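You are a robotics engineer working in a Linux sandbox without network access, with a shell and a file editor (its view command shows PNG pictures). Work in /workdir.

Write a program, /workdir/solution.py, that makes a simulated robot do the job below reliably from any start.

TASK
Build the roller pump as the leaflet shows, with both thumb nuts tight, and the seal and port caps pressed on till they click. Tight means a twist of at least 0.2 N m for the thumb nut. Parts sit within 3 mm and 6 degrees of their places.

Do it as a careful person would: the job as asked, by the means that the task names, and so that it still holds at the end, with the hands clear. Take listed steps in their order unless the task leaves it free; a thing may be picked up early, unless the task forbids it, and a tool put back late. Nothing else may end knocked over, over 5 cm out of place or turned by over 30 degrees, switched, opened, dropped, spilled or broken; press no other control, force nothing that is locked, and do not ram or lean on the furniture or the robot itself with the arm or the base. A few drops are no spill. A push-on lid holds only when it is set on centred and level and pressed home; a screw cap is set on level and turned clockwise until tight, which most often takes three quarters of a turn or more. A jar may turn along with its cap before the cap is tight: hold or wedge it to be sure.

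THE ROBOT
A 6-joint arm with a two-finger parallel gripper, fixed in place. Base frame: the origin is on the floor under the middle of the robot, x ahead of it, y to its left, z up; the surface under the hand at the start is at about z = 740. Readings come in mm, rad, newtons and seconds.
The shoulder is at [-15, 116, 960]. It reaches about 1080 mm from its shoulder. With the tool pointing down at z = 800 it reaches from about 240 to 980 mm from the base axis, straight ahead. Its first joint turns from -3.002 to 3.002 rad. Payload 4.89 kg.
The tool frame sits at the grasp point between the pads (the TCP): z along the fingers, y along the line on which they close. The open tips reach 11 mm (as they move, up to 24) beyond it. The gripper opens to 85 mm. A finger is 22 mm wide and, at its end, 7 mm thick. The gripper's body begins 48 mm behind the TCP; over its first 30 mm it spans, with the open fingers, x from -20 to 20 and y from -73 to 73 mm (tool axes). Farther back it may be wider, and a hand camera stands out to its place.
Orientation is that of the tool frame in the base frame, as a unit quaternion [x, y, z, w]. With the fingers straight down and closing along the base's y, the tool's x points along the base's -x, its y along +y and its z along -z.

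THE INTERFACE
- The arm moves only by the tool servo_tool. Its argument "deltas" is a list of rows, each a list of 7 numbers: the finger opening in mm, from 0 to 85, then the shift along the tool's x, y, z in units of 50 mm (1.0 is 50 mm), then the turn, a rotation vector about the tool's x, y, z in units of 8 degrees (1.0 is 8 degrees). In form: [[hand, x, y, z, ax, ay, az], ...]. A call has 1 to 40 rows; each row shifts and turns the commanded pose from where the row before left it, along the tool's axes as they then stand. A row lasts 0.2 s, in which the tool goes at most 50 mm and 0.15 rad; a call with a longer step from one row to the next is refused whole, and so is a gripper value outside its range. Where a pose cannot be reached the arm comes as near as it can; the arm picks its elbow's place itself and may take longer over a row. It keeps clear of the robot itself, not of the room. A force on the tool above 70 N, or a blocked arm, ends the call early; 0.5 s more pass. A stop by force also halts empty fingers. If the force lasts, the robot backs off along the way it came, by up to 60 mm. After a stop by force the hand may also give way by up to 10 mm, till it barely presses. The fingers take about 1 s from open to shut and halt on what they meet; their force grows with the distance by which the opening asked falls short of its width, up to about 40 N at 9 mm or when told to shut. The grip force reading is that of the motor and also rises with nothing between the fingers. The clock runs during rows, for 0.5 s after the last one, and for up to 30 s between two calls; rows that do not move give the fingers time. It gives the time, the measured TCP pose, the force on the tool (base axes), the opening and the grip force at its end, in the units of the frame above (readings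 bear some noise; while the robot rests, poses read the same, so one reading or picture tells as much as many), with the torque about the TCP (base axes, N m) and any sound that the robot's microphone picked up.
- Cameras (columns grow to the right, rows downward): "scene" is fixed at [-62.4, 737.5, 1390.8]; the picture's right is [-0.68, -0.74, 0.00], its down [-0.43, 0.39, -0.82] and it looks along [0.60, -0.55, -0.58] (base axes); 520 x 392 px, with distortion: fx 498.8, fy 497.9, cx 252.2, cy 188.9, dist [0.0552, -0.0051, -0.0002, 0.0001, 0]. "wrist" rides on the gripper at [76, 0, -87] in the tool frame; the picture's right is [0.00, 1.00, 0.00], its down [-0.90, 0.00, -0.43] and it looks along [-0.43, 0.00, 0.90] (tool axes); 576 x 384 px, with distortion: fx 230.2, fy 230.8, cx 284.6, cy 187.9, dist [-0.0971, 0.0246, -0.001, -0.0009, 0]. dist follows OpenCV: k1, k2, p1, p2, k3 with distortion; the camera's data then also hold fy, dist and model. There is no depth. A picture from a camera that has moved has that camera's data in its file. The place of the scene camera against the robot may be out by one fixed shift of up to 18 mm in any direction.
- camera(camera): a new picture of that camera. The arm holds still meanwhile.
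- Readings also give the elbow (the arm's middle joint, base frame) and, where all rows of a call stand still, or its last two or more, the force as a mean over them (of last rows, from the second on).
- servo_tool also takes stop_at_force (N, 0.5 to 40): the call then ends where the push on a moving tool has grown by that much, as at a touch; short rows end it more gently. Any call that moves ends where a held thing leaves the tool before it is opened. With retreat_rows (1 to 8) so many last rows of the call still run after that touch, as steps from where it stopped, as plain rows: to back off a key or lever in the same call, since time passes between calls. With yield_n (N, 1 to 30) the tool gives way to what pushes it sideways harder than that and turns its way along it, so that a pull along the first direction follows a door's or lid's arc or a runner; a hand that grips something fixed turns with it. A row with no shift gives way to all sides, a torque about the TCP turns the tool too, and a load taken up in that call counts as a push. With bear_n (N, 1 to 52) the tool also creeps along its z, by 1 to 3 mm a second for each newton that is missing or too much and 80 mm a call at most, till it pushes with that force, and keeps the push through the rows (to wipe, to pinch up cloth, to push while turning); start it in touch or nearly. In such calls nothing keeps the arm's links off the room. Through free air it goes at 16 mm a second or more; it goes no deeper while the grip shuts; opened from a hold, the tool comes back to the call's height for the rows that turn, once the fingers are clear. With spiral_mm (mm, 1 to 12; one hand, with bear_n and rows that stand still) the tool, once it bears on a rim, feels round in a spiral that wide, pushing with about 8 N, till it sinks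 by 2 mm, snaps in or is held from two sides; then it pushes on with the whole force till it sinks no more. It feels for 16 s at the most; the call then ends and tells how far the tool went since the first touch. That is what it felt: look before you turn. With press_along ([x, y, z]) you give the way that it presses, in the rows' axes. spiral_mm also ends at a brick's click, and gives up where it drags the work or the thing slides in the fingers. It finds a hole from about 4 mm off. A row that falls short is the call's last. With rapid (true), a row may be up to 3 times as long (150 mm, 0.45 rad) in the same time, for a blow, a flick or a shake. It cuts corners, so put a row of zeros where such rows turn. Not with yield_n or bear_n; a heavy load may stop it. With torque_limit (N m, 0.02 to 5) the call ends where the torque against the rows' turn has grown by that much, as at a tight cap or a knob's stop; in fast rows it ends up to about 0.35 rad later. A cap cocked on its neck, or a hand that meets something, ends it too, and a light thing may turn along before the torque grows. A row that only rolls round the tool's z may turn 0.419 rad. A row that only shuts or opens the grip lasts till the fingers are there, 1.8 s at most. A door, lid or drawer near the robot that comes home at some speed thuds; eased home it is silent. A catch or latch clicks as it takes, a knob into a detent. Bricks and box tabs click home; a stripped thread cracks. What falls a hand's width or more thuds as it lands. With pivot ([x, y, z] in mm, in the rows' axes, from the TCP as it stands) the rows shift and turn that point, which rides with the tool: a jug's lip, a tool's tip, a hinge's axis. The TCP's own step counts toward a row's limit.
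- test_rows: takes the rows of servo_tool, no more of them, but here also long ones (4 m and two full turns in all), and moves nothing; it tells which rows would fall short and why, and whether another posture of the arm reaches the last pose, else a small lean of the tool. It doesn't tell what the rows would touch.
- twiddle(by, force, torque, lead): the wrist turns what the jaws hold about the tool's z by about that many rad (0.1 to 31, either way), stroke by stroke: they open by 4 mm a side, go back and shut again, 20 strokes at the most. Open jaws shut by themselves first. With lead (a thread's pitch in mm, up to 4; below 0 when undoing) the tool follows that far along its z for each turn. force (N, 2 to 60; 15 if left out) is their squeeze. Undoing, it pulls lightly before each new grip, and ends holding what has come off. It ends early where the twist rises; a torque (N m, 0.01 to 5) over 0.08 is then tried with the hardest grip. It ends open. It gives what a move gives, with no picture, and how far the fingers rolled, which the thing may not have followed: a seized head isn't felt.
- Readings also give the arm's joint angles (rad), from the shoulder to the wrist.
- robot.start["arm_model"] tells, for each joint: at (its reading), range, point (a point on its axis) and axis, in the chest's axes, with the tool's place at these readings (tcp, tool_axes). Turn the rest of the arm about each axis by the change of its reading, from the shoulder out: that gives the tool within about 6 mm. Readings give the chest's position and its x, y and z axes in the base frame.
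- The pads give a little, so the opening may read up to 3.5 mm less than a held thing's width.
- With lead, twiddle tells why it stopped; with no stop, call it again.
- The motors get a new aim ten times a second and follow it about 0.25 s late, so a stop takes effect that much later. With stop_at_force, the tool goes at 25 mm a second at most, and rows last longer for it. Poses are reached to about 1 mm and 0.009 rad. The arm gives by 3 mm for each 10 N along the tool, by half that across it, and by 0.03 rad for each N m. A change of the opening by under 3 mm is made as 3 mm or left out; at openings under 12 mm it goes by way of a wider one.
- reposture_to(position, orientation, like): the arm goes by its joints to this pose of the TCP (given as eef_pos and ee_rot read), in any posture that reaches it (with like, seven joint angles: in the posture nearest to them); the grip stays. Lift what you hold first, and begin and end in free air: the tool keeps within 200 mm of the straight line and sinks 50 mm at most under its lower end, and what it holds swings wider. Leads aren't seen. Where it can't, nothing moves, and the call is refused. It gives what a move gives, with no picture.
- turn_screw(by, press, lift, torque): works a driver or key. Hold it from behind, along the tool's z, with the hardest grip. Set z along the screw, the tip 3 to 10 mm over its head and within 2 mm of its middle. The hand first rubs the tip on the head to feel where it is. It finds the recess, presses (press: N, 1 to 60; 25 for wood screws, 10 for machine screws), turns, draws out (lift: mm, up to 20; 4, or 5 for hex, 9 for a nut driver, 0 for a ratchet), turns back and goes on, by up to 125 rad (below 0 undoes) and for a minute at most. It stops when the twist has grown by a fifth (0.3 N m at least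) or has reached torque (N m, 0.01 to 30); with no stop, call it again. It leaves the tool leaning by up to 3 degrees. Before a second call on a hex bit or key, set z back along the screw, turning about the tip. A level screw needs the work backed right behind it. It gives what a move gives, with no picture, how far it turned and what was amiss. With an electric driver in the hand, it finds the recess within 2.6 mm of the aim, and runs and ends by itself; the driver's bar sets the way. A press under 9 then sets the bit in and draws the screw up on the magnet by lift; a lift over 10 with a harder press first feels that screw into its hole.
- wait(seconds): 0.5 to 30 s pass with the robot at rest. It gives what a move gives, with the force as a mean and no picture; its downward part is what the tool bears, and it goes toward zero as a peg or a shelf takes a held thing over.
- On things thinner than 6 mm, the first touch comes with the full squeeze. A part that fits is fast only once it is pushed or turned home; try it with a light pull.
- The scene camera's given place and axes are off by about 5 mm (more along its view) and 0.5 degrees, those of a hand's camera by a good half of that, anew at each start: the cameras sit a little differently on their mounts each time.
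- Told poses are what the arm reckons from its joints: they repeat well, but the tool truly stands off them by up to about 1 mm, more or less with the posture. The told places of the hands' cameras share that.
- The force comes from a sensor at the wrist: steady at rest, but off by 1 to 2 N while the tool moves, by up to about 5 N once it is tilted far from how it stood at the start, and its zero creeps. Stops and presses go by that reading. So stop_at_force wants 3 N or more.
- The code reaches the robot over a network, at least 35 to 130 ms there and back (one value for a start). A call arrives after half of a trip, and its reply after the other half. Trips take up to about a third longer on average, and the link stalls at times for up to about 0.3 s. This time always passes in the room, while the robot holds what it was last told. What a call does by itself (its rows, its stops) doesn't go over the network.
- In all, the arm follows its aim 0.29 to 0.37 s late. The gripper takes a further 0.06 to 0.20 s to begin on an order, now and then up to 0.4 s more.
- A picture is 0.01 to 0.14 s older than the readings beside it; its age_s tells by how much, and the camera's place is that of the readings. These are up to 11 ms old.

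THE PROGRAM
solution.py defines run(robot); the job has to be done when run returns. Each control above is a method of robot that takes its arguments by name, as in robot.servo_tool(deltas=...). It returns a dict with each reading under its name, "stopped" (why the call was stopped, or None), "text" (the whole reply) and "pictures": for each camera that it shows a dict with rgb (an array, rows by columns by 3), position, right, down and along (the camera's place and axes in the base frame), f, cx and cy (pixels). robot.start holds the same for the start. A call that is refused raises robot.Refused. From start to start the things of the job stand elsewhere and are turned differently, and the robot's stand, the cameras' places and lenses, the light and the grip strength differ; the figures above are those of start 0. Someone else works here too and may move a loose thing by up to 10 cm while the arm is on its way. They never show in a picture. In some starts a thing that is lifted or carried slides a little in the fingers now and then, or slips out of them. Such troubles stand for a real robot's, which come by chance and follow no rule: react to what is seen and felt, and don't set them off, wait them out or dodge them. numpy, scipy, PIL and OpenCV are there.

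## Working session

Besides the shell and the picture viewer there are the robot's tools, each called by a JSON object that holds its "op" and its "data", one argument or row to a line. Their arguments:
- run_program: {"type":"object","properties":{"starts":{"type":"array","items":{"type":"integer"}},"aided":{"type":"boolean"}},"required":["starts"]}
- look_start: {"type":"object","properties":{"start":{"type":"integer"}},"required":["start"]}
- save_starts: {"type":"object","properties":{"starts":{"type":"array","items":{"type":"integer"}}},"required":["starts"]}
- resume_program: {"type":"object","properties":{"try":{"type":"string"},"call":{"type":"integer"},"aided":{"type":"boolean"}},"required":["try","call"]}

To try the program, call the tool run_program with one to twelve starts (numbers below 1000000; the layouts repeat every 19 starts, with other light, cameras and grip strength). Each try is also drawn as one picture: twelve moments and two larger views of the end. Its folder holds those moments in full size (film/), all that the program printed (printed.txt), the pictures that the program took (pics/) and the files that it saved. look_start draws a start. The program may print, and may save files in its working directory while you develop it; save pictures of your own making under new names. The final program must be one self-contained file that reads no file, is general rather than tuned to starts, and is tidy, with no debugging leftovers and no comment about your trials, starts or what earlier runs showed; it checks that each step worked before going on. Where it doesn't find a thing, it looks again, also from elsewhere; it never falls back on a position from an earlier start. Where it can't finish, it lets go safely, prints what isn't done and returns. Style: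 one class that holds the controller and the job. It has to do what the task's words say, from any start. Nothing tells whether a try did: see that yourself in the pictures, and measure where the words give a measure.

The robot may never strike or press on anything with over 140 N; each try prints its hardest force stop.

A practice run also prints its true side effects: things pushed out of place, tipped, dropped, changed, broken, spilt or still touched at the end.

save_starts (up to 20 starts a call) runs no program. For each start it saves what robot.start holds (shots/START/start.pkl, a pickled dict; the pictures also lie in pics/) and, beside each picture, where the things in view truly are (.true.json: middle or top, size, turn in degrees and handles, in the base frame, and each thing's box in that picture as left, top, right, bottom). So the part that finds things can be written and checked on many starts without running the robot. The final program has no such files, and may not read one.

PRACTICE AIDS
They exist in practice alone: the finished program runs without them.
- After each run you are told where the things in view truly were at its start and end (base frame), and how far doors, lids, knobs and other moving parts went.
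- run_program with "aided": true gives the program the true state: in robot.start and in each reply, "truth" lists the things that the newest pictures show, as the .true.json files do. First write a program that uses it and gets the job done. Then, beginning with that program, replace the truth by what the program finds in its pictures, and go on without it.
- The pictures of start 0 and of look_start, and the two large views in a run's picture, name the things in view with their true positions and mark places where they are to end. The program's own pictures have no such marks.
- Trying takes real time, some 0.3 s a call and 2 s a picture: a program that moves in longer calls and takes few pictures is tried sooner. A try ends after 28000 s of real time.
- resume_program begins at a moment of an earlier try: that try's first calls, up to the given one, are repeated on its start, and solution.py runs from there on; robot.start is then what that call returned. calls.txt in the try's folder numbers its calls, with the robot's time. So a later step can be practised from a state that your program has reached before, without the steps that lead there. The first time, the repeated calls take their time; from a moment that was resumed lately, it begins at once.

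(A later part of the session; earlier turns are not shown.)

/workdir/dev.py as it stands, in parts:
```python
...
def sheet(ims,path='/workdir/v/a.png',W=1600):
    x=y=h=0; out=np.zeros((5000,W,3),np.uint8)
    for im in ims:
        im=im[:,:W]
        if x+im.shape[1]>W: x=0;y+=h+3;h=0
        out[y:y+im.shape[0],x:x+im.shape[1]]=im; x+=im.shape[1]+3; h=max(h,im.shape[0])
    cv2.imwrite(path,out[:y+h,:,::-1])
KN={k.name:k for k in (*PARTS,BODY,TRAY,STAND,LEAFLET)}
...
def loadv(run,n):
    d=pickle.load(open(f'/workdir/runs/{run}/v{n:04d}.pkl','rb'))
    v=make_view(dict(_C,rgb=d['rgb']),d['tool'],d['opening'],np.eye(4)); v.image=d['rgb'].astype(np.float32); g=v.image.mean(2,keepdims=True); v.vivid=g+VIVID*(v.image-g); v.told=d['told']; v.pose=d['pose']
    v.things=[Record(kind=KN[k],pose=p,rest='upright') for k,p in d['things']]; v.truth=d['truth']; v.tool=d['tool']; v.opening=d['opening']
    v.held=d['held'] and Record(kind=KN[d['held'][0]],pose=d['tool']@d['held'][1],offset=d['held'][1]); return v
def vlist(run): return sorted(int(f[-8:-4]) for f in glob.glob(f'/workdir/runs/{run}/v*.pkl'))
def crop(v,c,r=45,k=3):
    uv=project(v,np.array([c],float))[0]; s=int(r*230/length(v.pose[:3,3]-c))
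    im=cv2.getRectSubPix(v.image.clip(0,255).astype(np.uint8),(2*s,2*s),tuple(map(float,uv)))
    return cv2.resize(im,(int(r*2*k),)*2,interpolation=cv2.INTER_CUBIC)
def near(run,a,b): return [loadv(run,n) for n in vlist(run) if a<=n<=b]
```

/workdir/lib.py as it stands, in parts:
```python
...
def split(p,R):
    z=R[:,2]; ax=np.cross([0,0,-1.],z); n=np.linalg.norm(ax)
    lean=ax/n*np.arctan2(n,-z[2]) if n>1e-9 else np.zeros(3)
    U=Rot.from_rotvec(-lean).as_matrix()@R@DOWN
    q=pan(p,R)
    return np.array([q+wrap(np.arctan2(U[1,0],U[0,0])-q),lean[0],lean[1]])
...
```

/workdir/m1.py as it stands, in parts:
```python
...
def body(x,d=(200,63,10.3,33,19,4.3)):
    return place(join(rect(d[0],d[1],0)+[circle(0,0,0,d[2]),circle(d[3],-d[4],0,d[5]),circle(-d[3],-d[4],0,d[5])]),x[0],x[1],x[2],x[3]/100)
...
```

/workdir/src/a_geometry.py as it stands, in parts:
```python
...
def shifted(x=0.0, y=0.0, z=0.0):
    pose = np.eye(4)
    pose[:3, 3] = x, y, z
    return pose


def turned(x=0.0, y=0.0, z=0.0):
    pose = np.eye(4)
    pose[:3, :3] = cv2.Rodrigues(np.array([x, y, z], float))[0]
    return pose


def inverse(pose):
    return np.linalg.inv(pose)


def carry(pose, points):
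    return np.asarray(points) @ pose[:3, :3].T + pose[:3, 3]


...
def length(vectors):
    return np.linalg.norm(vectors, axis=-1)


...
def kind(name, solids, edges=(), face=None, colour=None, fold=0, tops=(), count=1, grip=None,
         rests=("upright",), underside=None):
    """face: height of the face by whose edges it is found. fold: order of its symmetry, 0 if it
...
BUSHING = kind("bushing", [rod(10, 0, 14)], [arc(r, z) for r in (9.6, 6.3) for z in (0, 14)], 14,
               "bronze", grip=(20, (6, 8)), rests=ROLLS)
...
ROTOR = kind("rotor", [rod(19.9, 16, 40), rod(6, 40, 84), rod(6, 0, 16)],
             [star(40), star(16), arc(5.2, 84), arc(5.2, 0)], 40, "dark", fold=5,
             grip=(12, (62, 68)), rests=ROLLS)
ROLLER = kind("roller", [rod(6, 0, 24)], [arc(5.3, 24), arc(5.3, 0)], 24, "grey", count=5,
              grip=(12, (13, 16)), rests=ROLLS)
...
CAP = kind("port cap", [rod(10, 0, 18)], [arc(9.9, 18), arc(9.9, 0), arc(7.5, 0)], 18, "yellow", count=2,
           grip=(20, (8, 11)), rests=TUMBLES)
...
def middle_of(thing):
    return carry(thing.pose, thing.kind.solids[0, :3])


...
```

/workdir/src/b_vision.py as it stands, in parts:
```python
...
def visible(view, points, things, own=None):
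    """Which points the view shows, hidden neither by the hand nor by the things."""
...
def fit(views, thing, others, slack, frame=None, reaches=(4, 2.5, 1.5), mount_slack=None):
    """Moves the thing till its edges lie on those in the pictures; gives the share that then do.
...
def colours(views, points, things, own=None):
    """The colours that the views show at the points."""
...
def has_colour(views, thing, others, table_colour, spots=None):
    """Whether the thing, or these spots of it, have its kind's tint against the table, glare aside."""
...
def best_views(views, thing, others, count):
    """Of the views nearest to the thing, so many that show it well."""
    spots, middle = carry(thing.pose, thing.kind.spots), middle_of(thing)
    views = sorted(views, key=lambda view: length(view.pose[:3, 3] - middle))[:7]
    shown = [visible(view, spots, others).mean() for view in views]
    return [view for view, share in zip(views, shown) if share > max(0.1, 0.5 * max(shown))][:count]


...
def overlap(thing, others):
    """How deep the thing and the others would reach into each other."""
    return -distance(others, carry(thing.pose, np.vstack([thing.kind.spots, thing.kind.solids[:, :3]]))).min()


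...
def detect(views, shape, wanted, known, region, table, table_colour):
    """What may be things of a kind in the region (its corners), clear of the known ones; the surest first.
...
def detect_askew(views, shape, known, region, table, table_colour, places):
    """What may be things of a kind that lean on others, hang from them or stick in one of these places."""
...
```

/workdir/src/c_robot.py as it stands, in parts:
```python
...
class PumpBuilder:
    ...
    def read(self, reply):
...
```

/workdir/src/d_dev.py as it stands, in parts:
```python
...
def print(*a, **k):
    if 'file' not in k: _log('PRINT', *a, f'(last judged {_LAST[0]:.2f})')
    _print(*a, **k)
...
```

```bash
cd /workdir && cat src/d_dev.py && cat build.py && cat dev.py && cat lg.sh && cat ed.py && nproc && free -g
```

```text
# ======================= DEV HOOKS (not in the final program) =======================
import pickle as _pk, base64 as _b64, traceback as _tb, time as _time, sys as _sys
np.set_printoptions(precision=2, suppress=True, linewidth=220)
_KN = {k.name: k for k in (*PARTS, BODY, TRAY, STAND, LEAFLET)}
_KNOWN = ['time','eef_pos','ee_rot','force','moment','opening','gripper_force','joint angles','elbow',"joints allow a turn about the tool's z of",'chest position','chest axes','stopped','mean force']
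_LOG = open('dev.log', 'w')
def _log(*a):
    print(f"[{_R.n} {_R.t:.0f}s]", *a, file=_LOG, flush=True)
class _Robot:
    def __init__(s, r, n): s._r = r; s.n = n; s.t = 0; s.start = r.start; s.truth = None; s.Refused = r.Refused
    def __getattr__(s, k):
        f = getattr(s._r, k)
        def g(**kw):
            if k == 'servo_tool' and _ARM and len(kw) == 1 and len(kw['deltas']) >= 6 and kw['deltas'][0][0] == 0: kw = _drop(kw['deltas'])
            s.n += 1; r = f(**kw); s.t = r.get('time', s.t)
            if k == 'camera': s.truth = r.get('truth')
            else:
                x = [l for l in r['text'].split('\n') if l.split(':')[0] not in _KNOWN and 'changed by as much' not in l and 'stops so far' not in l]
                if 'bear_n' in kw or k != 'servo_tool': x.append(r['eef_pos'])
                if r['stopped'] and 'stop_at_force' not in kw and not x: x = [r['stopped']]
                if x: _log('   reply', k, [q for q in kw if q != 'deltas'], x, 'w', r['opening'], 'F', r['force'])
            return r
        return g
def _wrap(name, after):
    f = getattr(PumpBuilder, name)
    def g(self, *a, **k):
        r = f(self, *a, **k); m = after(self, r, *a, **k)
        if m: _log(name, m)
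        return r
    setattr(PumpBuilder, name, g)
def _p(t): return f"{t.kind.name}{'' if getattr(t,'rest','upright')=='upright' else ' '+t.rest} {middle_of(t).round(0)} {getattr(t,'share',0):.2f}"
_VIEWS = []
def _ph(s, v):
    _VIEWS.append(_R.n)
    _pk.dump(dict(told=v.told, pose=v.pose, rgb=v.image.round().clip(0,255).astype(np.uint8), tool=s.tool, opening=s.reading['opening'], truth=_R.truth,
                  held=s.held and (s.held.thing.kind.name, s.held.offset), things=[(t.kind.name, t.pose) for t in s.fixed + s.loose]), open(f'v{_R.n:04d}.pkl', 'wb'))
_wrap('photo', _ph)
_wrap('calibrate', lambda s, r, v: f"body {s.body.pose[:3,3]} {np.degrees(yaw_of(s.body.pose)):.2f} mount {s.mount[:3,3]} {rotation_of(s.mount)*1000} colour {s.table_colour}")
_wrap('get_bearings', lambda s, r: ' | '.join(_p(t) for t in s.fixed))
def _tr(t):
    tr = [q for q in _R.truth or [] if t.kind.name.split()[-1] in q['name']]
    c = carry(t.pose, [0, 0, t.kind.height / 2]); q = min(tr, key=lambda q: length(q['centre'] - c), default=None)
    return f" tilt {np.degrees(np.arccos(t.pose[2,2].clip(-1,1))):.0f}" + (f" (truth d {(q['centre']-c).round(0)} tilt {q.get('tilt',0)})" if q else '')
_wrap('survey', lambda s, r, c, g, sought=None, least=0: f"{c.round(0)} {len(g[0])*len(g[1])} spots for {sought and sought.name}, {len(s.loose)} loose, lacking {[k.name for k in PARTS if s.lacking(k)]}: " + ' | '.join(_p(t) for t in s.loose if t.share < 0.55 or t.rest != 'upright'))
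_wrap('plan_grip', lambda s, r, t: _p(t) + (' NONE' if r is None else f" lean {np.degrees(np.arccos(min(1,-r[0][2,2]))):.0f} roll {posture(s.shoulder,r[0]).roll:.2f} span {posture(s.shoulder,r[0]).span:.0f} w {r[1]} +{r[2]-r[1]} tool in thing {(inverse(t.pose)@r[0])[:3,3].round(1)}"))
_wrap('pick', lambda s, r, t, *a: f"share {_LAST[0]:.2f} w {s.held.width} offset {s.held.offset[:3,3].round(1)}")
def _ch(s, r, v):
    t = s.held.thing; tr = [q for q in _R.truth or [] if t.kind.name.split()[-1] in q['name'] and length(np.array(q['centre']) - t.pose[:3,3]) < 70]
    tr = min(tr, key=lambda q: length(np.array(q['centre']) - carry(t.pose, [0,0,t.kind.height/2])), default=None)
    return f"slid {r:.1f}" + (f" truth d {((tr['centre']-carry(t.pose,[0,0,t.kind.height/2]))@s.tool[:3,:3]).round(1)} tilt {tr.get('tilt',0)}" if tr else '')
_wrap('check_held', _ch)
_wrap('insert', lambda s, r, j: f"foot {s.held.thing.pose[2,3]-s.table:.1f} (release {j.release}) off {(s.held.thing.pose-s.place_of(j))[:2,3].round(1)} F {s.reading['force']}")
_wrap('feel_top', lambda s, r, *a: f"{r:.1f} for {a[2]:.1f}")
_wrap('push', lambda s, r, *a: f"click {s.clicked} at {r:.1f} for {a[0]:.1f} peak {_PEAK[0]:.0f} side {_PEAK[1]:.0f}")
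_wrap('look_into_ring', lambda s, r, side: f"{len(r)} rotor {np.degrees(yaw_of(inverse(s.body.pose)@s.rotor().pose)):.1f}")
_wrap('pocket_is_full', lambda s, r, j: f"{r}")
_wrap('set_down', lambda s, r: f'lost {len(s.lost)}')
_wrap('look_closer', lambda s, r, t, *a: _p(t) + _tr(t))
_wrap('drag', lambda s, r, t: _p(t))
_ARM, _RNG, _DONE = {}, np.random.default_rng(), {}
def _drop(rows):
    if _ARM['skip']:
        _ARM['skip'] -= 1; return dict(deltas=rows)
    n, w = len(rows), min(85, _ARM['w'] + 5)
    cut = int({'early': _RNG.integers(1, 6), 'mid': n * _RNG.uniform(0.3, 0.8), 'late': max(1, n - _RNG.integers(4, 11)), 'hover': 0}[_ARM['mode']])
    cut = min(cut, 28); _log('FORCED DROP', _ARM['mode'], cut, 'of', n); _ARM.clear()
    return dict(deltas=rows[:cut] + [[w, *r[1:]] for r in rows[cut:cut + 3]] + [[w] + [0] * 6] * 2 + [[0] * 7] * 6)
_insert = PumpBuilder.insert
def _ins(s, job):
    i = [j is job for j in LEAFLET_STEPS].index(True)
    if _RNG.random() < _DROP[i > 11] * (1 if job.kind is not ROLLER else 0.6) and i not in _DONE:
        _DONE[i] = 1; mode = _RNG.choice(['early', 'mid', 'late', 'hover'], p=[0.15, 0.25, 0.5, 0.1])
        _ARM.update(mode=mode, w=s.held.width, skip=0)
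        if mode == 'hover':
            _ARM.clear(); ch = s.check_held
            def once(v):
                del s.check_held; r = ch(v); _ARM.update(mode=mode, w=s.held.width, skip=0); s.follow([s.aim] * 6); return r
            s.check_held = once
    return _insert(s, job)
PumpBuilder.insert = _ins
_PEAK, _LAST = [0, 0], [0]
_read, _judge, _do = PumpBuilder.read, judge, PumpBuilder.do
def _rd(s, r):
    if r['force'][2] > _PEAK[0]: _PEAK[:] = r['force'][2], length(r['force'][:2])
    if s.held and r['opening'] < s.held.width - 4: _log('LOST', s.held.thing.kind.name, 'at', carry(inverse(s.body.pose), r['eef_pos']).round(0), 'in body; body', s.body.pose[:2, 3].round(0))
    return _read(s, r)
PumpBuilder.read = _rd
def judge(*a, **k):
    _LAST[0] = _judge(*a, **k); return _LAST[0]
_print = print
def print(*a, **k):
    if 'file' not in k: _log('PRINT', *a, f'(last judged {_LAST[0]:.2f})')
    _print(*a, **k)
def _pack(t): return {k: (v.name if k == 'kind' else v) for k, v in vars(t).items()}
def _dodo(s, job):
    i = [j is job for j in LEAFLET_STEPS].index(True); _PEAK[:] = 0, 0
    _log(f'==== step {i} {job.kind.name}')
    _pk.dump(dict(n=_R.n, i=i, aim=s.aim, hand=s.hand, mount=s.mount, table=s.table, table_colour=s.table_colour, shoulder=s.shoulder, reading={k: v for k, v in s.reading.items() if k not in ('pictures', 'truth')},
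                  fixed=[_pack(t) for t in s.fixed], loose=[_pack(t) for t in s.loose]), open(f'state{i}.pkl', 'wb'))
    if i in _STOP: raise SystemExit
    return _do(s, job)
PumpBuilder.do = _dodo
_run = run
def run(robot):
    global _R
    st = _pk.loads(_b64.b64decode(_STATE)) if _STATE else None
    _R = _Robot(robot, st['n'] if st else 0)
    try:
        if not st: return _run(_R)
        _R.start = dict(st['reading'], arm_model={'point': [[60, 0, 0]]})
        s = PumpBuilder(_R)
        for k in ('aim', 'hand', 'mount', 'table', 'table_colour', 'shoulder'): setattr(s, k, st[k])
        s.fixed, s.loose = ([Record(**dict(t, kind=_KN[t['kind']])) for t in st[k]] for k in ('fixed', 'loose'))
        s.body, s.to_do = s.fixed[0], list(LEAFLET_STEPS[st['i']:])
        if '_special' in globals(): return _special(s)
        s.get_bearings = s.take_stock = lambda: None
        s.build()
    except SystemExit: pass
    except BaseException:
        _log(_tb.format_exc()); _print(_tb.format_exc()[-900:])
    finally: _log('END')
import sys,base64,pickle
src=''.join(open(f'/workdir/src/{n}.py').read() for n in ('a_geometry','b_vision','c_robot'))
a=dict(x.split('=') if '=' in x else (x,1) for x in sys.argv[1:])
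if a:
    st=''
    if 'state' in a:
        run,i=a['state'].split(':'); raw=open(f'/workdir/runs/{run}/state{i}.pkl','rb').read(); st=base64.b64encode(raw).decode(); print('resume',run,'call',pickle.loads(raw)['n'])
    src+=open('/workdir/src/d_dev.py').read()+f"\n_STATE={st!r}\n_STOP=[{a.get('stop','')}]\n_DROP=[{a.get('drop','0,0')}]\n"
    if 'special' in a: src+=open(a['special']).read()
open('/workdir/solution.py','w').write(src); compile(src,'s','exec')
import pickle,glob,time,sys
exec(open('/workdir/src/a_geometry.py').read()+open('/workdir/src/b_vision.py').read())
np.set_printoptions(precision=2,suppress=True,linewidth=200)
def toolpose(l):
    T=shifted(*l['eef_pos']); T[:3,:3]=Rotation.from_quat(l['ee_rot']).as_matrix(); return T
def load(s):
    L=pickle.load(open(sorted(glob.glob(f'/workdir/runs/00[789]_start{s}/log.pkl'))[0],'rb'))
    V={'high':[],'low':[],'cal':[]}
    for l in L: V[l['tag']].append(make_view(l['cam'],toolpose(l),l['opening'],np.eye(4)))
    return V
TRUTH=pickle.load(open('/workdir/truth.pkl','rb'))
def draw(v,thing,others=(),k=3,pad=12):
    P,_=outline(thing,v.pose[:3,3]); uv=project(v,P); ok=visible(v,P,[thing,*others],thing)
    lo=np.clip(uv.min(0)-pad,0,[570,378]).astype(int); hi=np.clip(uv.max(0)+pad,lo+4,[576,384]).astype(int)
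    im=cv2.resize(v.image[lo[1]:hi[1],lo[0]:hi[0]],None,fx=k,fy=k,interpolation=cv2.INTER_CUBIC).clip(0,255).astype(np.uint8)
    for p in ((uv-lo+.5)*k-.5)[ok]: cv2.circle(im,(int(p[0]*16),int(p[1]*16)),12,(255,0,255),-1,cv2.LINE_AA,4)
    return im
def sheet(ims,path='/workdir/v/a.png',W=1600):
    x=y=h=0; out=np.zeros((5000,W,3),np.uint8)
    for im in ims:
        im=im[:,:W]
        if x+im.shape[1]>W: x=0;y+=h+3;h=0
        out[y:y+im.shape[0],x:x+im.shape[1]]=im; x+=im.shape[1]+3; h=max(h,im.shape[0])
    cv2.imwrite(path,out[:y+h,:,::-1])
KN={k.name:k for k in (*PARTS,BODY,TRAY,STAND,LEAFLET)}
_C=pickle.load(open(sorted(glob.glob('/workdir/runs/007_start0/log.pkl'))[0],'rb'))[0]['cam']
def loadv(run,n):
    d=pickle.load(open(f'/workdir/runs/{run}/v{n:04d}.pkl','rb'))
    v=make_view(dict(_C,rgb=d['rgb']),d['tool'],d['opening'],np.eye(4)); v.image=d['rgb'].astype(np.float32); g=v.image.mean(2,keepdims=True); v.vivid=g+VIVID*(v.image-g); v.told=d['told']; v.pose=d['pose']
    v.things=[Record(kind=KN[k],pose=p,rest='upright') for k,p in d['things']]; v.truth=d['truth']; v.tool=d['tool']; v.opening=d['opening']
    v.held=d['held'] and Record(kind=KN[d['held'][0]],pose=d['tool']@d['held'][1],offset=d['held'][1]); return v
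def vlist(run): return sorted(int(f[-8:-4]) for f in glob.glob(f'/workdir/runs/{run}/v*.pkl'))
def crop(v,c,r=45,k=3):
    uv=project(v,np.array([c],float))[0]; s=int(r*230/length(v.pose[:3,3]-c))
    im=cv2.getRectSubPix(v.image.clip(0,255).astype(np.uint8),(2*s,2*s),tuple(map(float,uv)))
    return cv2.resize(im,(int(r*2*k),)*2,interpolation=cv2.INTER_CUBIC)
def near(run,a,b): return [loadv(run,n) for n in vlist(run) if a<=n<=b]
#!/bin/bash
# lg.sh RUN [from-step [to-step]]
awk -v a="${2:--1}" -v b="${3:-99}" 'BEGIN{s=-1} /==== step/{s=$5} /^(Traceback|  |$|During)/{next} {if(s>=a&&s<=b)print}' runs/$1/dev.log | grep -v "==== step\|\['stops so far[^']*'\]\|heard: thud\|check_held slid 0.0\|set_down lost 0" | sed 's/  */ /g; s/ roll [-0-9.]* span [0-9]*//; s/ [0-9]*s\]/]/; s/; trying again//; s/stops so far[^,]*, the hardest at [0-9]* N//; s/(the readings are from after the stop); the commanded pose is now the measured one//; s/\. / /g; s/\.\]/]/g' | cut -c1-${W:-170}
def sub(p, *pairs):
    s=open('/workdir/src/'+p+'.py').read()
    for a,b in pairs:
        assert s.count(a)==1,(s.count(a),a)
        s=s.replace(a,b)
    open('/workdir/src/'+p+'.py','w').write(s)
def swap(p, name, new):
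    """replace the def of that name (method or function) by new text"""
    import re
    s=open('/workdir/src/'+p+'.py').read()
    m=re.search(r'^( *)def '+name+r'\(.*?\n(?=\n*(?:\1(?:def|#|@) ?|def |class |# -|[A-Z_]+ ?[=,]|\Z))',s,re.S|re.M)
    s=s[:m.start()]+new.strip('\n')+'\n'+s[m.end():]
    open('/workdir/src/'+p+'.py','w').write(s)
2
               total        used        free      shared  buff/cache   available
Mem:               3           0           3           0           0           3
Swap:              0           0           0
```

```bash
cd /workdir && python3 build.py && ls runs | tail -12 && cat > x.py <<'EOF'
from dev import *
ims=[]
for run,a,b,c in (('024_start38',122,155,(644,282,782)),('024_start40',93,121,(687,183,782)),('024_start43',230,246,(655,241,744)),('024_start44',128,142,(546,296,744))):
    V=near(run,a,b); c=np.array(c,float)
    V=sorted(V,key=lambda v:length(v.pose[:3,3]-c))[:6]
    ims+= [crop(v,c,42,3) for v in V]
    for q in V[0].truth:
        if 'dowel' in q['name']: print(run,q)
sheet(ims,W=1550)
EOF
python3 x.py
```

```text
023_start35
023_start37
024_start38
024_start39
024_start40
024_start42
024_start43
024_start44
024_start45
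024_start46
024_start47
024_start49
024_start38 {'name': 'pump dowel', 'centre': [644.0, 282.0, 782.0], 'size': [8.0, 8.0, 50.0], 'yaw': -140.0, 'tilt': 90, 'foot_top_z': [776.0, 788.0]}
024_start38 {'name': 'pump dowel', 'centre': [641.0, 217.0, 789.0], 'size': [8.0, 8.0, 50.0], 'yaw': -175.0, 'tilt': 2, 'foot_top_z': [764.0, 814.0]}
024_start40 {'name': 'pump dowel', 'centre': [687.0, 183.0, 782.0], 'size': [8.0, 8.0, 50.0], 'yaw': -169.0, 'tilt': 90, 'foot_top_z': [778.0, 787.0]}
024_start40 {'name': 'pump dowel', 'centre': [598.0, 371.0, 773.0], 'size': [8.0, 8.0, 50.0], 'yaw': -94.0, 'tilt': 0, 'foot_top_z': [748.0, 798.0]}
024_start43 {'name': 'pump dowel', 'centre': [691.0, 167.0, 789.0], 'size': [8.0, 8.0, 50.0], 'yaw': 136.0, 'tilt': 179, 'foot_top_z': [764.0, 814.0]}
024_start43 {'name': 'pump dowel', 'centre': [655.0, 241.0, 744.0], 'size': [8.0, 8.0, 50.0], 'yaw': 1.0, 'tilt': 90, 'foot_top_z': [739.0, 750.0]}
024_start44 {'name': 'pump dowel', 'centre': [546.0, 296.0, 744.0], 'size': [8.0, 8.0, 50.0], 'yaw': 145.0, 'tilt': 90, 'foot_top_z': [738.0, 749.0]}
024_start44 {'name': 'pump dowel', 'centre': [642.0, 167.0, 789.0], 'size': [8.0, 8.0, 50.0], 'yaw': -131.0, 'tilt': 2, 'foot_top_z': [764.0, 815.0]}
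```

View /workdir/v/a.png

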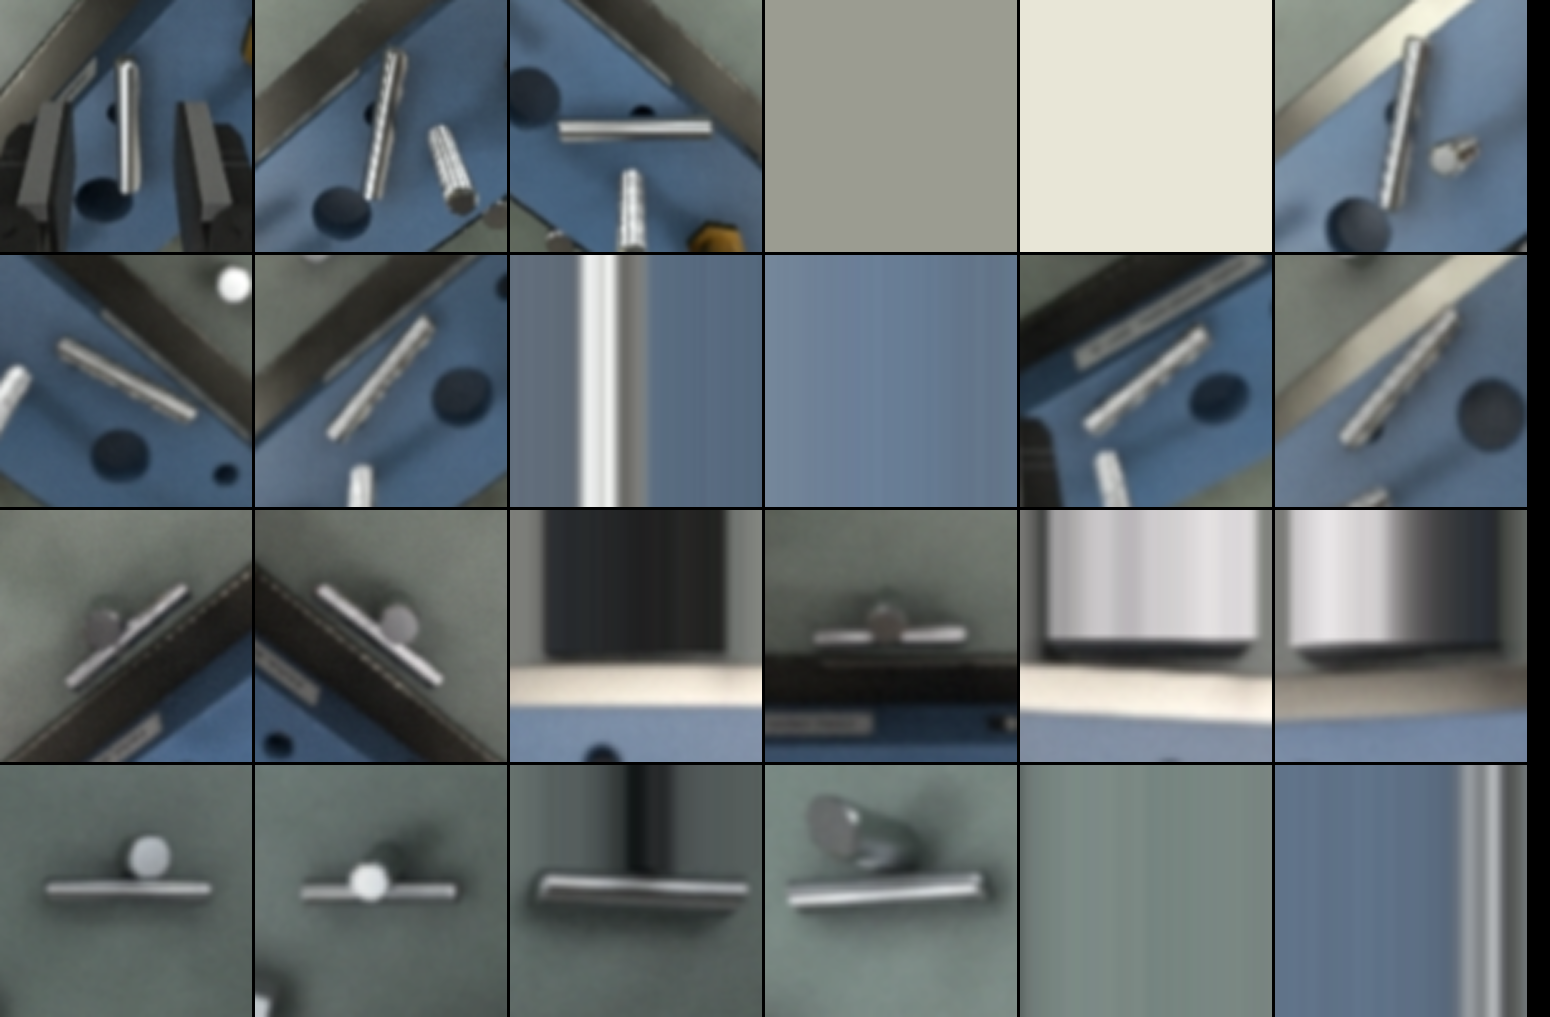

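```bash
cd /workdir && cat > x.py <<'EOF'
from dev import *
import re
def tcol(run):
    s=open(f'/workdir/runs/{run}/dev.log').read(); return np.array(re.search(r'colour \[([^\]]*)\]',s)[1].split(),float)
ims=[]
for run,a,b,name,K in (('024_start38',683,703,'rotor',ROTOR),('024_start42',451,467,'rotor',ROTOR),('024_start49',418,437,'rotor',ROTOR),('024_start45',244,260,'bush',BUSHING),('024_start46',387,427,'roller',ROLLER),('024_start46',1039,1059,'cap',CAP)):
    V=near(run,a,b); body=V[0].things[0]
    T=[q for v in V for q in v.truth if name in q['name']]
    known=V[0].things
    T=[q for q in T if not any(t.kind is K and length(middle_of(t)-q['centre'])<15 for t in known)]
    q=T[0]; print(run,q,'body',body.pose[:3,3].round(0), [t.kind.name for t in known if t.kind is K])
    c=np.array(q['centre'],float)
    W=[v for v in V if visible(v,c[None],[]).all()]
    W=sorted(W,key=lambda v:length(v.pose[:3,3]-c))[:6]
    ims+= [crop(v,c,50,2.5) for v in W]+[np.zeros((250,250,3),np.uint8)]*(6-len(W))
    if q.get('tilt',0)<10 or q.get('tilt',0)>170:
        for yaw in ((0,.25,.5,.75,1) if K is ROTOR else (0,)):
            t=Record(kind=K,rest='upright',pose=shifted(*(c-[0,0,K.height/2]))@turned(z=yaw))
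            vs=best_views(V,t,known,3); sh=fit(vs,t,known,[2,2,0,0,0,.1],shifted(*middle_of(t)),(2.5,1.5,1.5))
            f=colours(vs,carry(t.pose,K.spots),[t,*known],t); r,g,b_=np.log((f+4)/(tcol(run)+4)).T
            print('  ',len(vs),round(sh,2),len(f),np.median([r-g,g-b_,g],axis=1) if len(f) else None,has_colour(vs,t,known,tcol(run)), 'overlap',round(overlap(t,known),1))
sheet(ims,W=1530)
EOF
python3 x.py
```

```text
024_start38 {'name': 'pump rotor', 'centre': [660.0, 250.0, 808.0], 'size': [39.0, 40.0, 84.0], 'yaw': 55.0, 'tilt': 0, 'foot_top_z': [766.0, 850.0]} body [660. 250. 740.] []
   3 0.4 459 [ 0.21  0.22 -0.85] False overlap 11.7
   3 0.28 459 [ 0.22  0.19 -0.87] False overlap 11.7
   3 0.35 458 [ 0.21  0.19 -0.88] False overlap 11.7
   3 0.4 459 [ 0.21  0.16 -0.89] False overlap 11.7
   3 0.83 457 [ 0.22  0.17 -0.87] False overlap 11.7
024_start42 {'name': 'pump rotor', 'centre': [683.0, 162.0, 848.0], 'size': [39.0, 40.0, 84.0], 'yaw': -97.0, 'tilt': 0, 'foot_top_z': [806.0, 890.0]} body [661. 151. 740.] []
   3 0.35 1038 [ 0.27  0.03 -0.88] False overlap -7.6
   3 0.28 1048 [ 0.27  0.03 -0.86] False overlap -7.6
   3 0.38 1045 [ 0.27  0.03 -0.86] False overlap -7.6
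   3 0.73 1049 [ 0.28  0.04 -0.88] False overlap -7.6
   3 0.74 1049 [ 0.27  0.04 -0.88] False overlap -7.6
024_start49 {'name': 'pump rotor', 'centre': [683.0, 144.0, 848.0], 'size': [39.0, 40.0, 84.0], 'yaw': 56.0, 'tilt': 0, 'foot_top_z': [806.0, 890.0]} body [710. 149. 741.] []
   3 0.32 1050 [ 0.09 -0.02 -1.03] True overlap -6.7
   3 0.3 1050 [ 0.1  -0.02 -1.01] True overlap -6.7
   3 0.32 1079 [ 0.12 -0.01 -1.03] True overlap -6.7
   3 0.36 1078 [ 0.11 -0.01 -1.04] True overlap -6.7
   3 0.68 1072 [ 0.1  -0.01 -1.05] True overlap -6.7
024_start45 {'name': 'bronze bushing', 'centre': [723.0, 188.0, 785.0], 'size': [20.0, 20.0, 14.0], 'yaw': 38.0, 'tilt': 0, 'foot_top_z': [778.0, 792.0]} body [710. 150. 740.] []
   3 0.88 415 [ 0.3   0.17 -0.65] True overlap -0.7
024_start46 {'name': 'pump roller', 'centre': [723.0, 145.0, 794.0], 'size': [12.0, 12.0, 24.0], 'yaw': -5.0, 'tilt': 0, 'foot_top_z': [782.0, 806.0]} body [709. 150. 739.] ['roller', 'roller', 'roller', 'roller']
   3 0.88 75 [ 0.05 -0.08 -0.14] True overlap 11.0
024_start46 {'name': 'port cap', 'centre': [644.0, 110.0, 750.0], 'size': [20.0, 20.0, 18.0], 'yaw': 170.0, 'tilt': 90, 'foot_top_z': [736.0, 764.0]} body [709. 150. 739.] ['port cap']
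```

View /workdir/v/a.png

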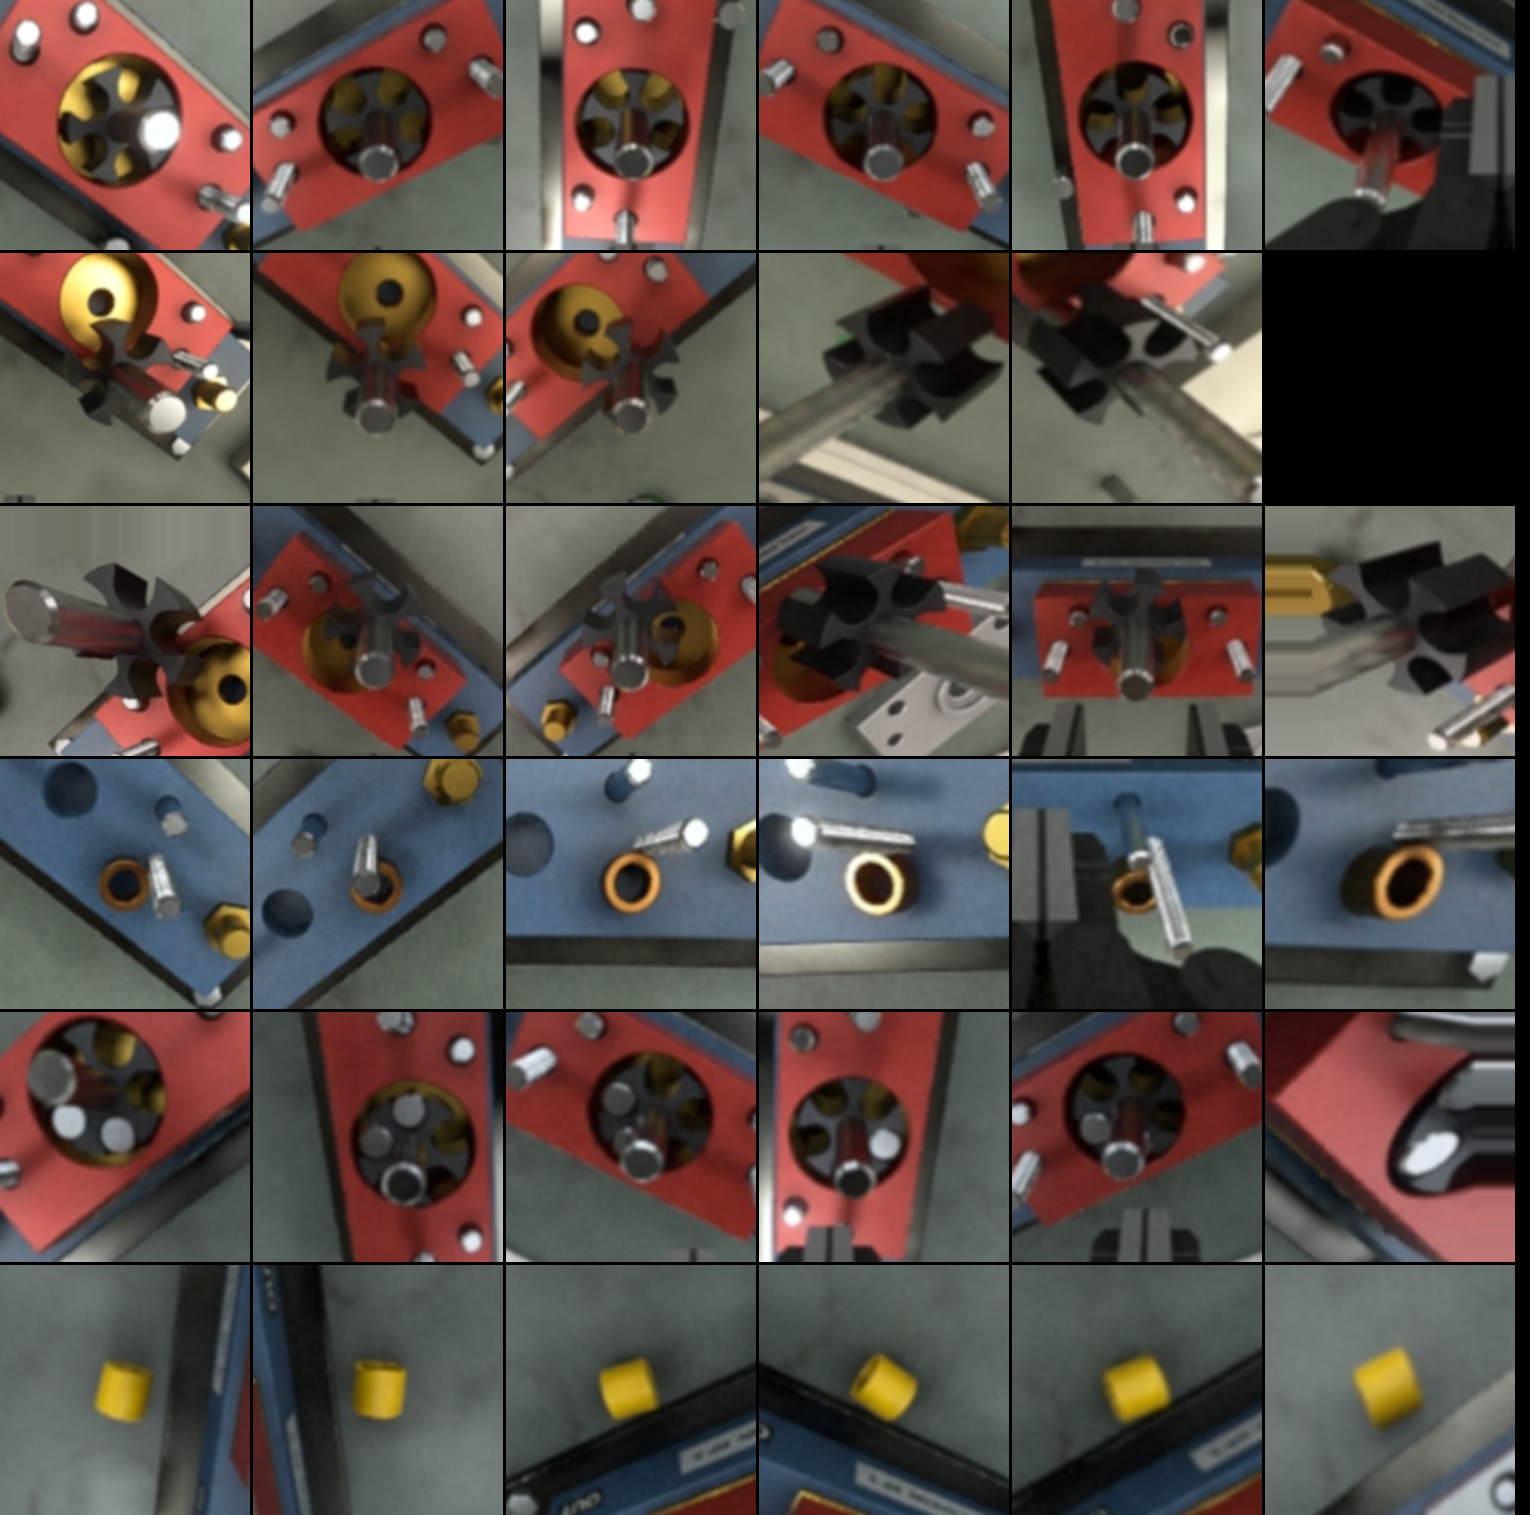

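```bash
cd /workdir && cat > ep.py <<'EOF'
# episodes of lost-part searches in dev runs
from dev import *
import re,os
def tcol(run):
    s=open(f'/workdir/runs/{run}/dev.log').read(); return np.array(re.search(r'colour \[([^\]]*)\]',s)[1].split(),float)
def episodes(run):
    L=[l for l in open(f'/workdir/runs/{run}/dev.log') if re.match(r'\[\d+ ',l)]
    vs=vlist(run); prev=0; out=[]; step=-1; stock=None
    for l in L:
        n=int(l[1:].split()[0])
        if '==== step' in l: step=int(l.split()[4])
        m=re.search(r'survey \[([^\]]*)\] (\d+) spots for ([a-zA-Z ]+),',l)
        if m:
            ids=[k for k in vs if prev<k<=n]
            if m[3]=='None': stock=stock or ids
            else: out.append(Record(run=run,ids=ids,count=int(m[2]),kind=m[3],centre=np.array(m[1].split(),float),step=step,n=n,stock=stock))
        if 'look_closer' not in l: prev=n
    return out
def true_of(e,V):
    K=KN[e.kind]; key=K.name.split()[-1]; known=V[0].things; T=[]
    for v in V:
        for q in v.truth or []:
            c=np.array(q['centre'],float)
            if key in q['name'] and not (key=='plate' and 'wear' not in q['name']) and not any(t.kind is K and length(carry(t.pose,[0,0,K.height/2])-c)<7 for t in known) and not any(length(c-p['centre'])<3 for p in T): T.append(q)
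    return T
RUNS=sorted(d for d in os.listdir('/workdir/runs') if d.startswith('024'))
if __name__=='__main__':
    for run in RUNS:
        for e in episodes(run):
            V=[loadv(run,n) for n in e.ids]
            if not V: continue
            b=V[0].things[0].pose
            print(run[-2:],e.step,e.n,e.kind,e.count,len(V),[(carry(inverse(b),q['centre']).round(0).astype(int).tolist(),q.get('tilt',0)) for q in true_of(e,V)])
EOF
python3 ep.py
```

```text
38 1 152 dowel 6 15 [([-32, -16, 43], 90)]
38 1 189 dowel 6 16 [([-32, -16, 43], 90)]
38 1 214 dowel 6 10 [([-32, -16, 43], 90)]
38 1 248 dowel 6 1 [([-32, -16, 43], 90)]
38 1 281 dowel 6 1 [([-32, -16, 43], 90)]
38 1 328 dowel 6 1 [([-32, -16, 43], 90)]
38 2 427 bushing 6 1 [([-11, -8, 46], 0)]
38 3 495 wear plate 6 1 [([-3, 2, 82], 23)]
38 3 528 wear plate 6 1 [([-2, -3, 84], 19)]
38 4 603 cam ring 6 1 [([158, -118, 17], 173)]
38 5 707 rotor 6 1 [([0, 0, 69], 0)]
38 5 777 rotor 21 1 [([0, 0, 69], 0)]
38 5 835 rotor 21 1 [([0, 0, 69], 0)]
38 5 919 rotor 45 1 [([0, 0, 69], 0)]
39 2 188 bushing 6 14 [([-1, -1, 42], 44)]
39 4 302 cam ring 6 8 [([80, -189, 12], 0)]
39 4 348 cam ring 21 23 [([80, -189, 12], 0)]
39 5 434 rotor 6 8 [([82, 98, 20], 90)]
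39 8 587 roller 6 20 [([-36, -94, 6], 90)]
39 8 620 roller 6 12 [([21, -200, 6], 90)]
39 9 709 roller 6 10 [([-12, 9, 54], 0)]
39 11 788 cover 6 8 [([266, 163, 8], 180)]
39 13 898 washer 6 10 [([21, -56, 6], 154)]
39 13 925 washer 6 1 []
39 13 961 washer 6 1 [([10, -59, 2], 180)]
39 13 993 washer 6 1 [([10, -59, 2], 180)]
40 0 125 dowel 6 16 [([17, -23, 42], 90)]
42 0 105 dowel 6 8 [([45, -15, 42], 90)]
42 1 228 dowel 6 16 [([56, 110, 4], 90)]
42 2 318 bushing 6 8 [([-408, -180, 7], 0)]
42 3 388 wear plate 6 10 [([98, -84, 11], 5)]
42 5 467 rotor 6 8 [([-11, 22, 108], 0)]
42 5 537 rotor 21 35 [([-11, 22, 108], 0)]
42 5 607 rotor 21 35 [([-11, 22, 108], 0), ([11, -15, 85], 61)]
42 5 689 rotor 45 41 [([11, -15, 85], 61)]
43 0 109 dowel 6 8 [([-363, -48, 25], 90)]
43 1 217 dowel 6 22 [([-41, -55, 5], 90)]
43 1 262 dowel 6 16 [([-41, -55, 5], 90)]
43 1 332 dowel 21 35 [([-41, -55, 5], 90)]
43 1 366 dowel 6 15 [([-41, -55, 5], 90)]
43 1 426 dowel 21 30 [([-41, -55, 5], 90)]
43 1 496 dowel 21 35 [([-41, -55, 5], 90)]
43 1 528 dowel 6 14 [([-41, -55, 5], 90)]
43 1 592 dowel 21 32 [([-41, -55, 5], 90)]
43 1 664 dowel 21 36 [([-41, -55, 5], 90)]
43 1 696 dowel 6 14 [([-41, -55, 5], 90)]
43 1 758 dowel 21 31 [([-41, -55, 5], 90)]
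43 1 826 dowel 21 34 [([-41, -55, 5], 90)]
43 1 858 dowel 6 14 [([-41, -55, 5], 90)]
43 1 912 dowel 21 27 [([-41, -55, 5], 90)]
43 1 978 dowel 21 33 [([-41, -55, 5], 90)]
43 1 1010 dowel 6 14 [([-41, -55, 5], 90)]
43 1 1068 dowel 21 29 [([-41, -55, 5], 90)]
43 1 1133 dowel 21 32 [([-41, -55, 5], 90)]
43 1 1165 dowel 6 14 [([-41, -55, 5], 90)]
43 1 1225 dowel 21 30 [([-41, -55, 5], 90)]
43 1 1273 dowel 21 24 [([-41, -55, 5], 90)]
43 1 1305 dowel 6 14 [([-41, -55, 5], 90)]
43 1 1373 dowel 21 34 [([-41, -55, 5], 90)]
44 1 162 dowel 6 17 [([-96, -114, 4], 90)]
45 0 104 dowel 6 8 [([-29, -77, 4], 90)]
45 1 161 dowel 6 8 [([-29, -77, 4], 90)]
45 2 284 bushing 6 20 [([-38, 13, 45], 0)]
45 2 305 bushing 6 8 [([-38, 13, 45], 0)]
45 2 342 bushing 6 16 [([-38, 13, 45], 0)]
45 2 363 bushing 6 8 [([-38, 13, 45], 0)]
45 2 412 bushing 6 22 [([-38, 13, 45], 0)]
45 2 462 bushing 21 25 [([-38, 13, 45], 0)]
45 2 532 bushing 21 35 [([-38, 13, 45], 0)]
45 2 565 bushing 6 14 [([-38, 13, 45], 0)]
45 2 599 bushing 6 12 [([-38, 13, 45], 0)]
45 2 615 rotor 6 8 [([-285, 157, 42], 0)]
45 2 673 bushing 21 29 [([-38, 13, 45], 0)]
45 2 715 bushing 21 21 [([-38, 13, 45], 0)]
45 2 804 bushing 45 44 [([-38, 13, 45], 0)]
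46 2 172 bushing 6 8 [([-38, -90, 8], 0)]
46 3 234 wear plate 6 8 [([249, -174, 17], 0)]
46 4 289 cam ring 6 10 [([35, -6, 65], 11)]
46 7 427 roller 6 20 [([5, 14, 55], 0)]
46 7 559 roller 6 20 [([10, 11, 55], 0), ([201, -21, 13], 0)]
46 10 642 roller 6 8 [([-20, 1, 73], 82)]
46 11 760 cover 6 8 [([481, -108, 9], 180)]
46 16 950 seal 6 10 []
46 16 986 seal 6 8 []
46 18 1075 port cap 6 18 [([40, -65, 11], 90)]
46 18 1105 port cap 6 10 [([39, -67, 11], 90)]
47 0 118 dowel 6 16 [([-5, -62, 5], 90)]
47 1 197 dowel 6 14 [([-5, -62, 5], 90)]
47 1 280 dowel 6 8 [([-14, -11, 43], 90)]
47 2 383 bushing 6 10 [([-129, 63, 11], 90)]
47 5 521 rotor 6 8 [([31, -94, 43], 0)]
47 7 615 roller 6 22 [([-122, -23, 15], 89)]
47 10 710 roller 6 16 [([-122, -23, 15], 89)]
47 10 778 roller 21 33 [([-122, -23, 15], 89)]
47 11 855 cover 6 8 [([233, -55, 9], 0)]
47 14 948 thumb nut 6 8 []
49 1 149 dowel 6 8 [([-326, -56, 44], 0)]
49 2 222 bushing 6 14 [([10, -24, 44], 0)]
49 2 243 bushing 6 8 [([10, -24, 44], 0)]
49 3 305 wear plate 6 8 [([67, -87, 1], 0)]
49 3 334 wear plate 6 8 [([69, -89, 1], 0)]
49 4 384 cam ring 6 8 [([228, 29, 11], 0)]
49 5 434 rotor 6 8 [([5, -27, 107], 0)]
49 5 455 rotor 6 8 [([5, -27, 107], 0)]
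49 5 476 rotor 6 8 [([5, -27, 107], 0)]
49 5 542 rotor 21 12 [([5, -615, -548], 14), ([-381, -747, -723], 108)]
49 5 608 rotor 21 33 [([-381, -748, -723], 108)]
49 5 696 rotor 45 44 [([-381, -748, -723], 108)]
```

```bash
cd /workdir && sed -i "s/if 'look_closer' not in l: prev=n/if 'look_closer' not in l and ' reply ' not in l: prev=n/" ep.py && cat > t17.py <<'EOF'
# raw candidates of all lost-part searches (no colour test), for tuning
from ep import *
import dev
part=int(sys.argv[1]); out=[]
dev.has_colour=lambda *a,**k: True
dev.end_contrast=lambda *a: 99
dev.FAINT=0.15
dev.distinct=lambda found: found
E=[]
for run in RUNS:
    last=None
    for e in episodes(run):
        key=(e.kind,e.step,e.count)
        if e.count>21 or sum(k==key for k in (x.key for x in E if x.run==run))>=(2 if e.count==6 else 1): continue
        e.key=key; E.append(e)
print(len(E))
for e in E[part::2]:
    t0=time.time(); V=[loadv(e.run,n) for n in e.ids]; K=KN[e.kind]; known=V[0].things; G=V[:e.count]
    table=known[0].pose[2,3]
    grid=((-75,75),(-130,130)) if e.count==6 else ((-185,135),(-600,450))
    region=(e.centre+[grid[0][0],grid[1][0]]-110,e.centre+[grid[0][1],grid[1][1]]+130)
    F=detect(G,K,2,known,region,table,None)+detect_askew(G,K,known,region,table,None,[])
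    F=[f for f in F if f.share>0.15]
    T=true_of(e,V)
    out.append(dict(e=vars(e),T=T,F=[dict(pose=f.pose,rest=f.rest,share=f.share) for f in F]))
    good=[f for f in F if any(length(carry(f.pose,[0,0,K.height/2])-q['centre'])<4 for q in T)]
    print(e.run[-2:],e.n,e.kind,len(G),len(F),'true',sorted([(round(f.share,2),f.rest) for f in good])[-2:],'false',sorted([(round(f.share,2),f.rest) for f in F if not any(f is g for g in good)])[-3:],f'{time.time()-t0:.0f}s',flush=True)
pickle.dump(out,open(f'/workdir/cache/cand{part}.pkl','wb'))
EOF
export OMP_NUM_THREADS=1 OPENBLAS_NUM_THREADS=1; (python3 t17.py 0 > /tmp/c0.txt 2>&1 &) ; python3 t17.py 1 > /tmp/c1.txt 2>&1; sleep 20; cat /tmp/c0.txt /tmp/c1.txt | sed 's/np.float64//g; s/[()]//g; s/'"'"'//g' | sort -n | cut -c1-170
```

```text
Still running in the background as job /tmp/bash_jobs.1000/5237d1dd5fed (pid 5402).
```

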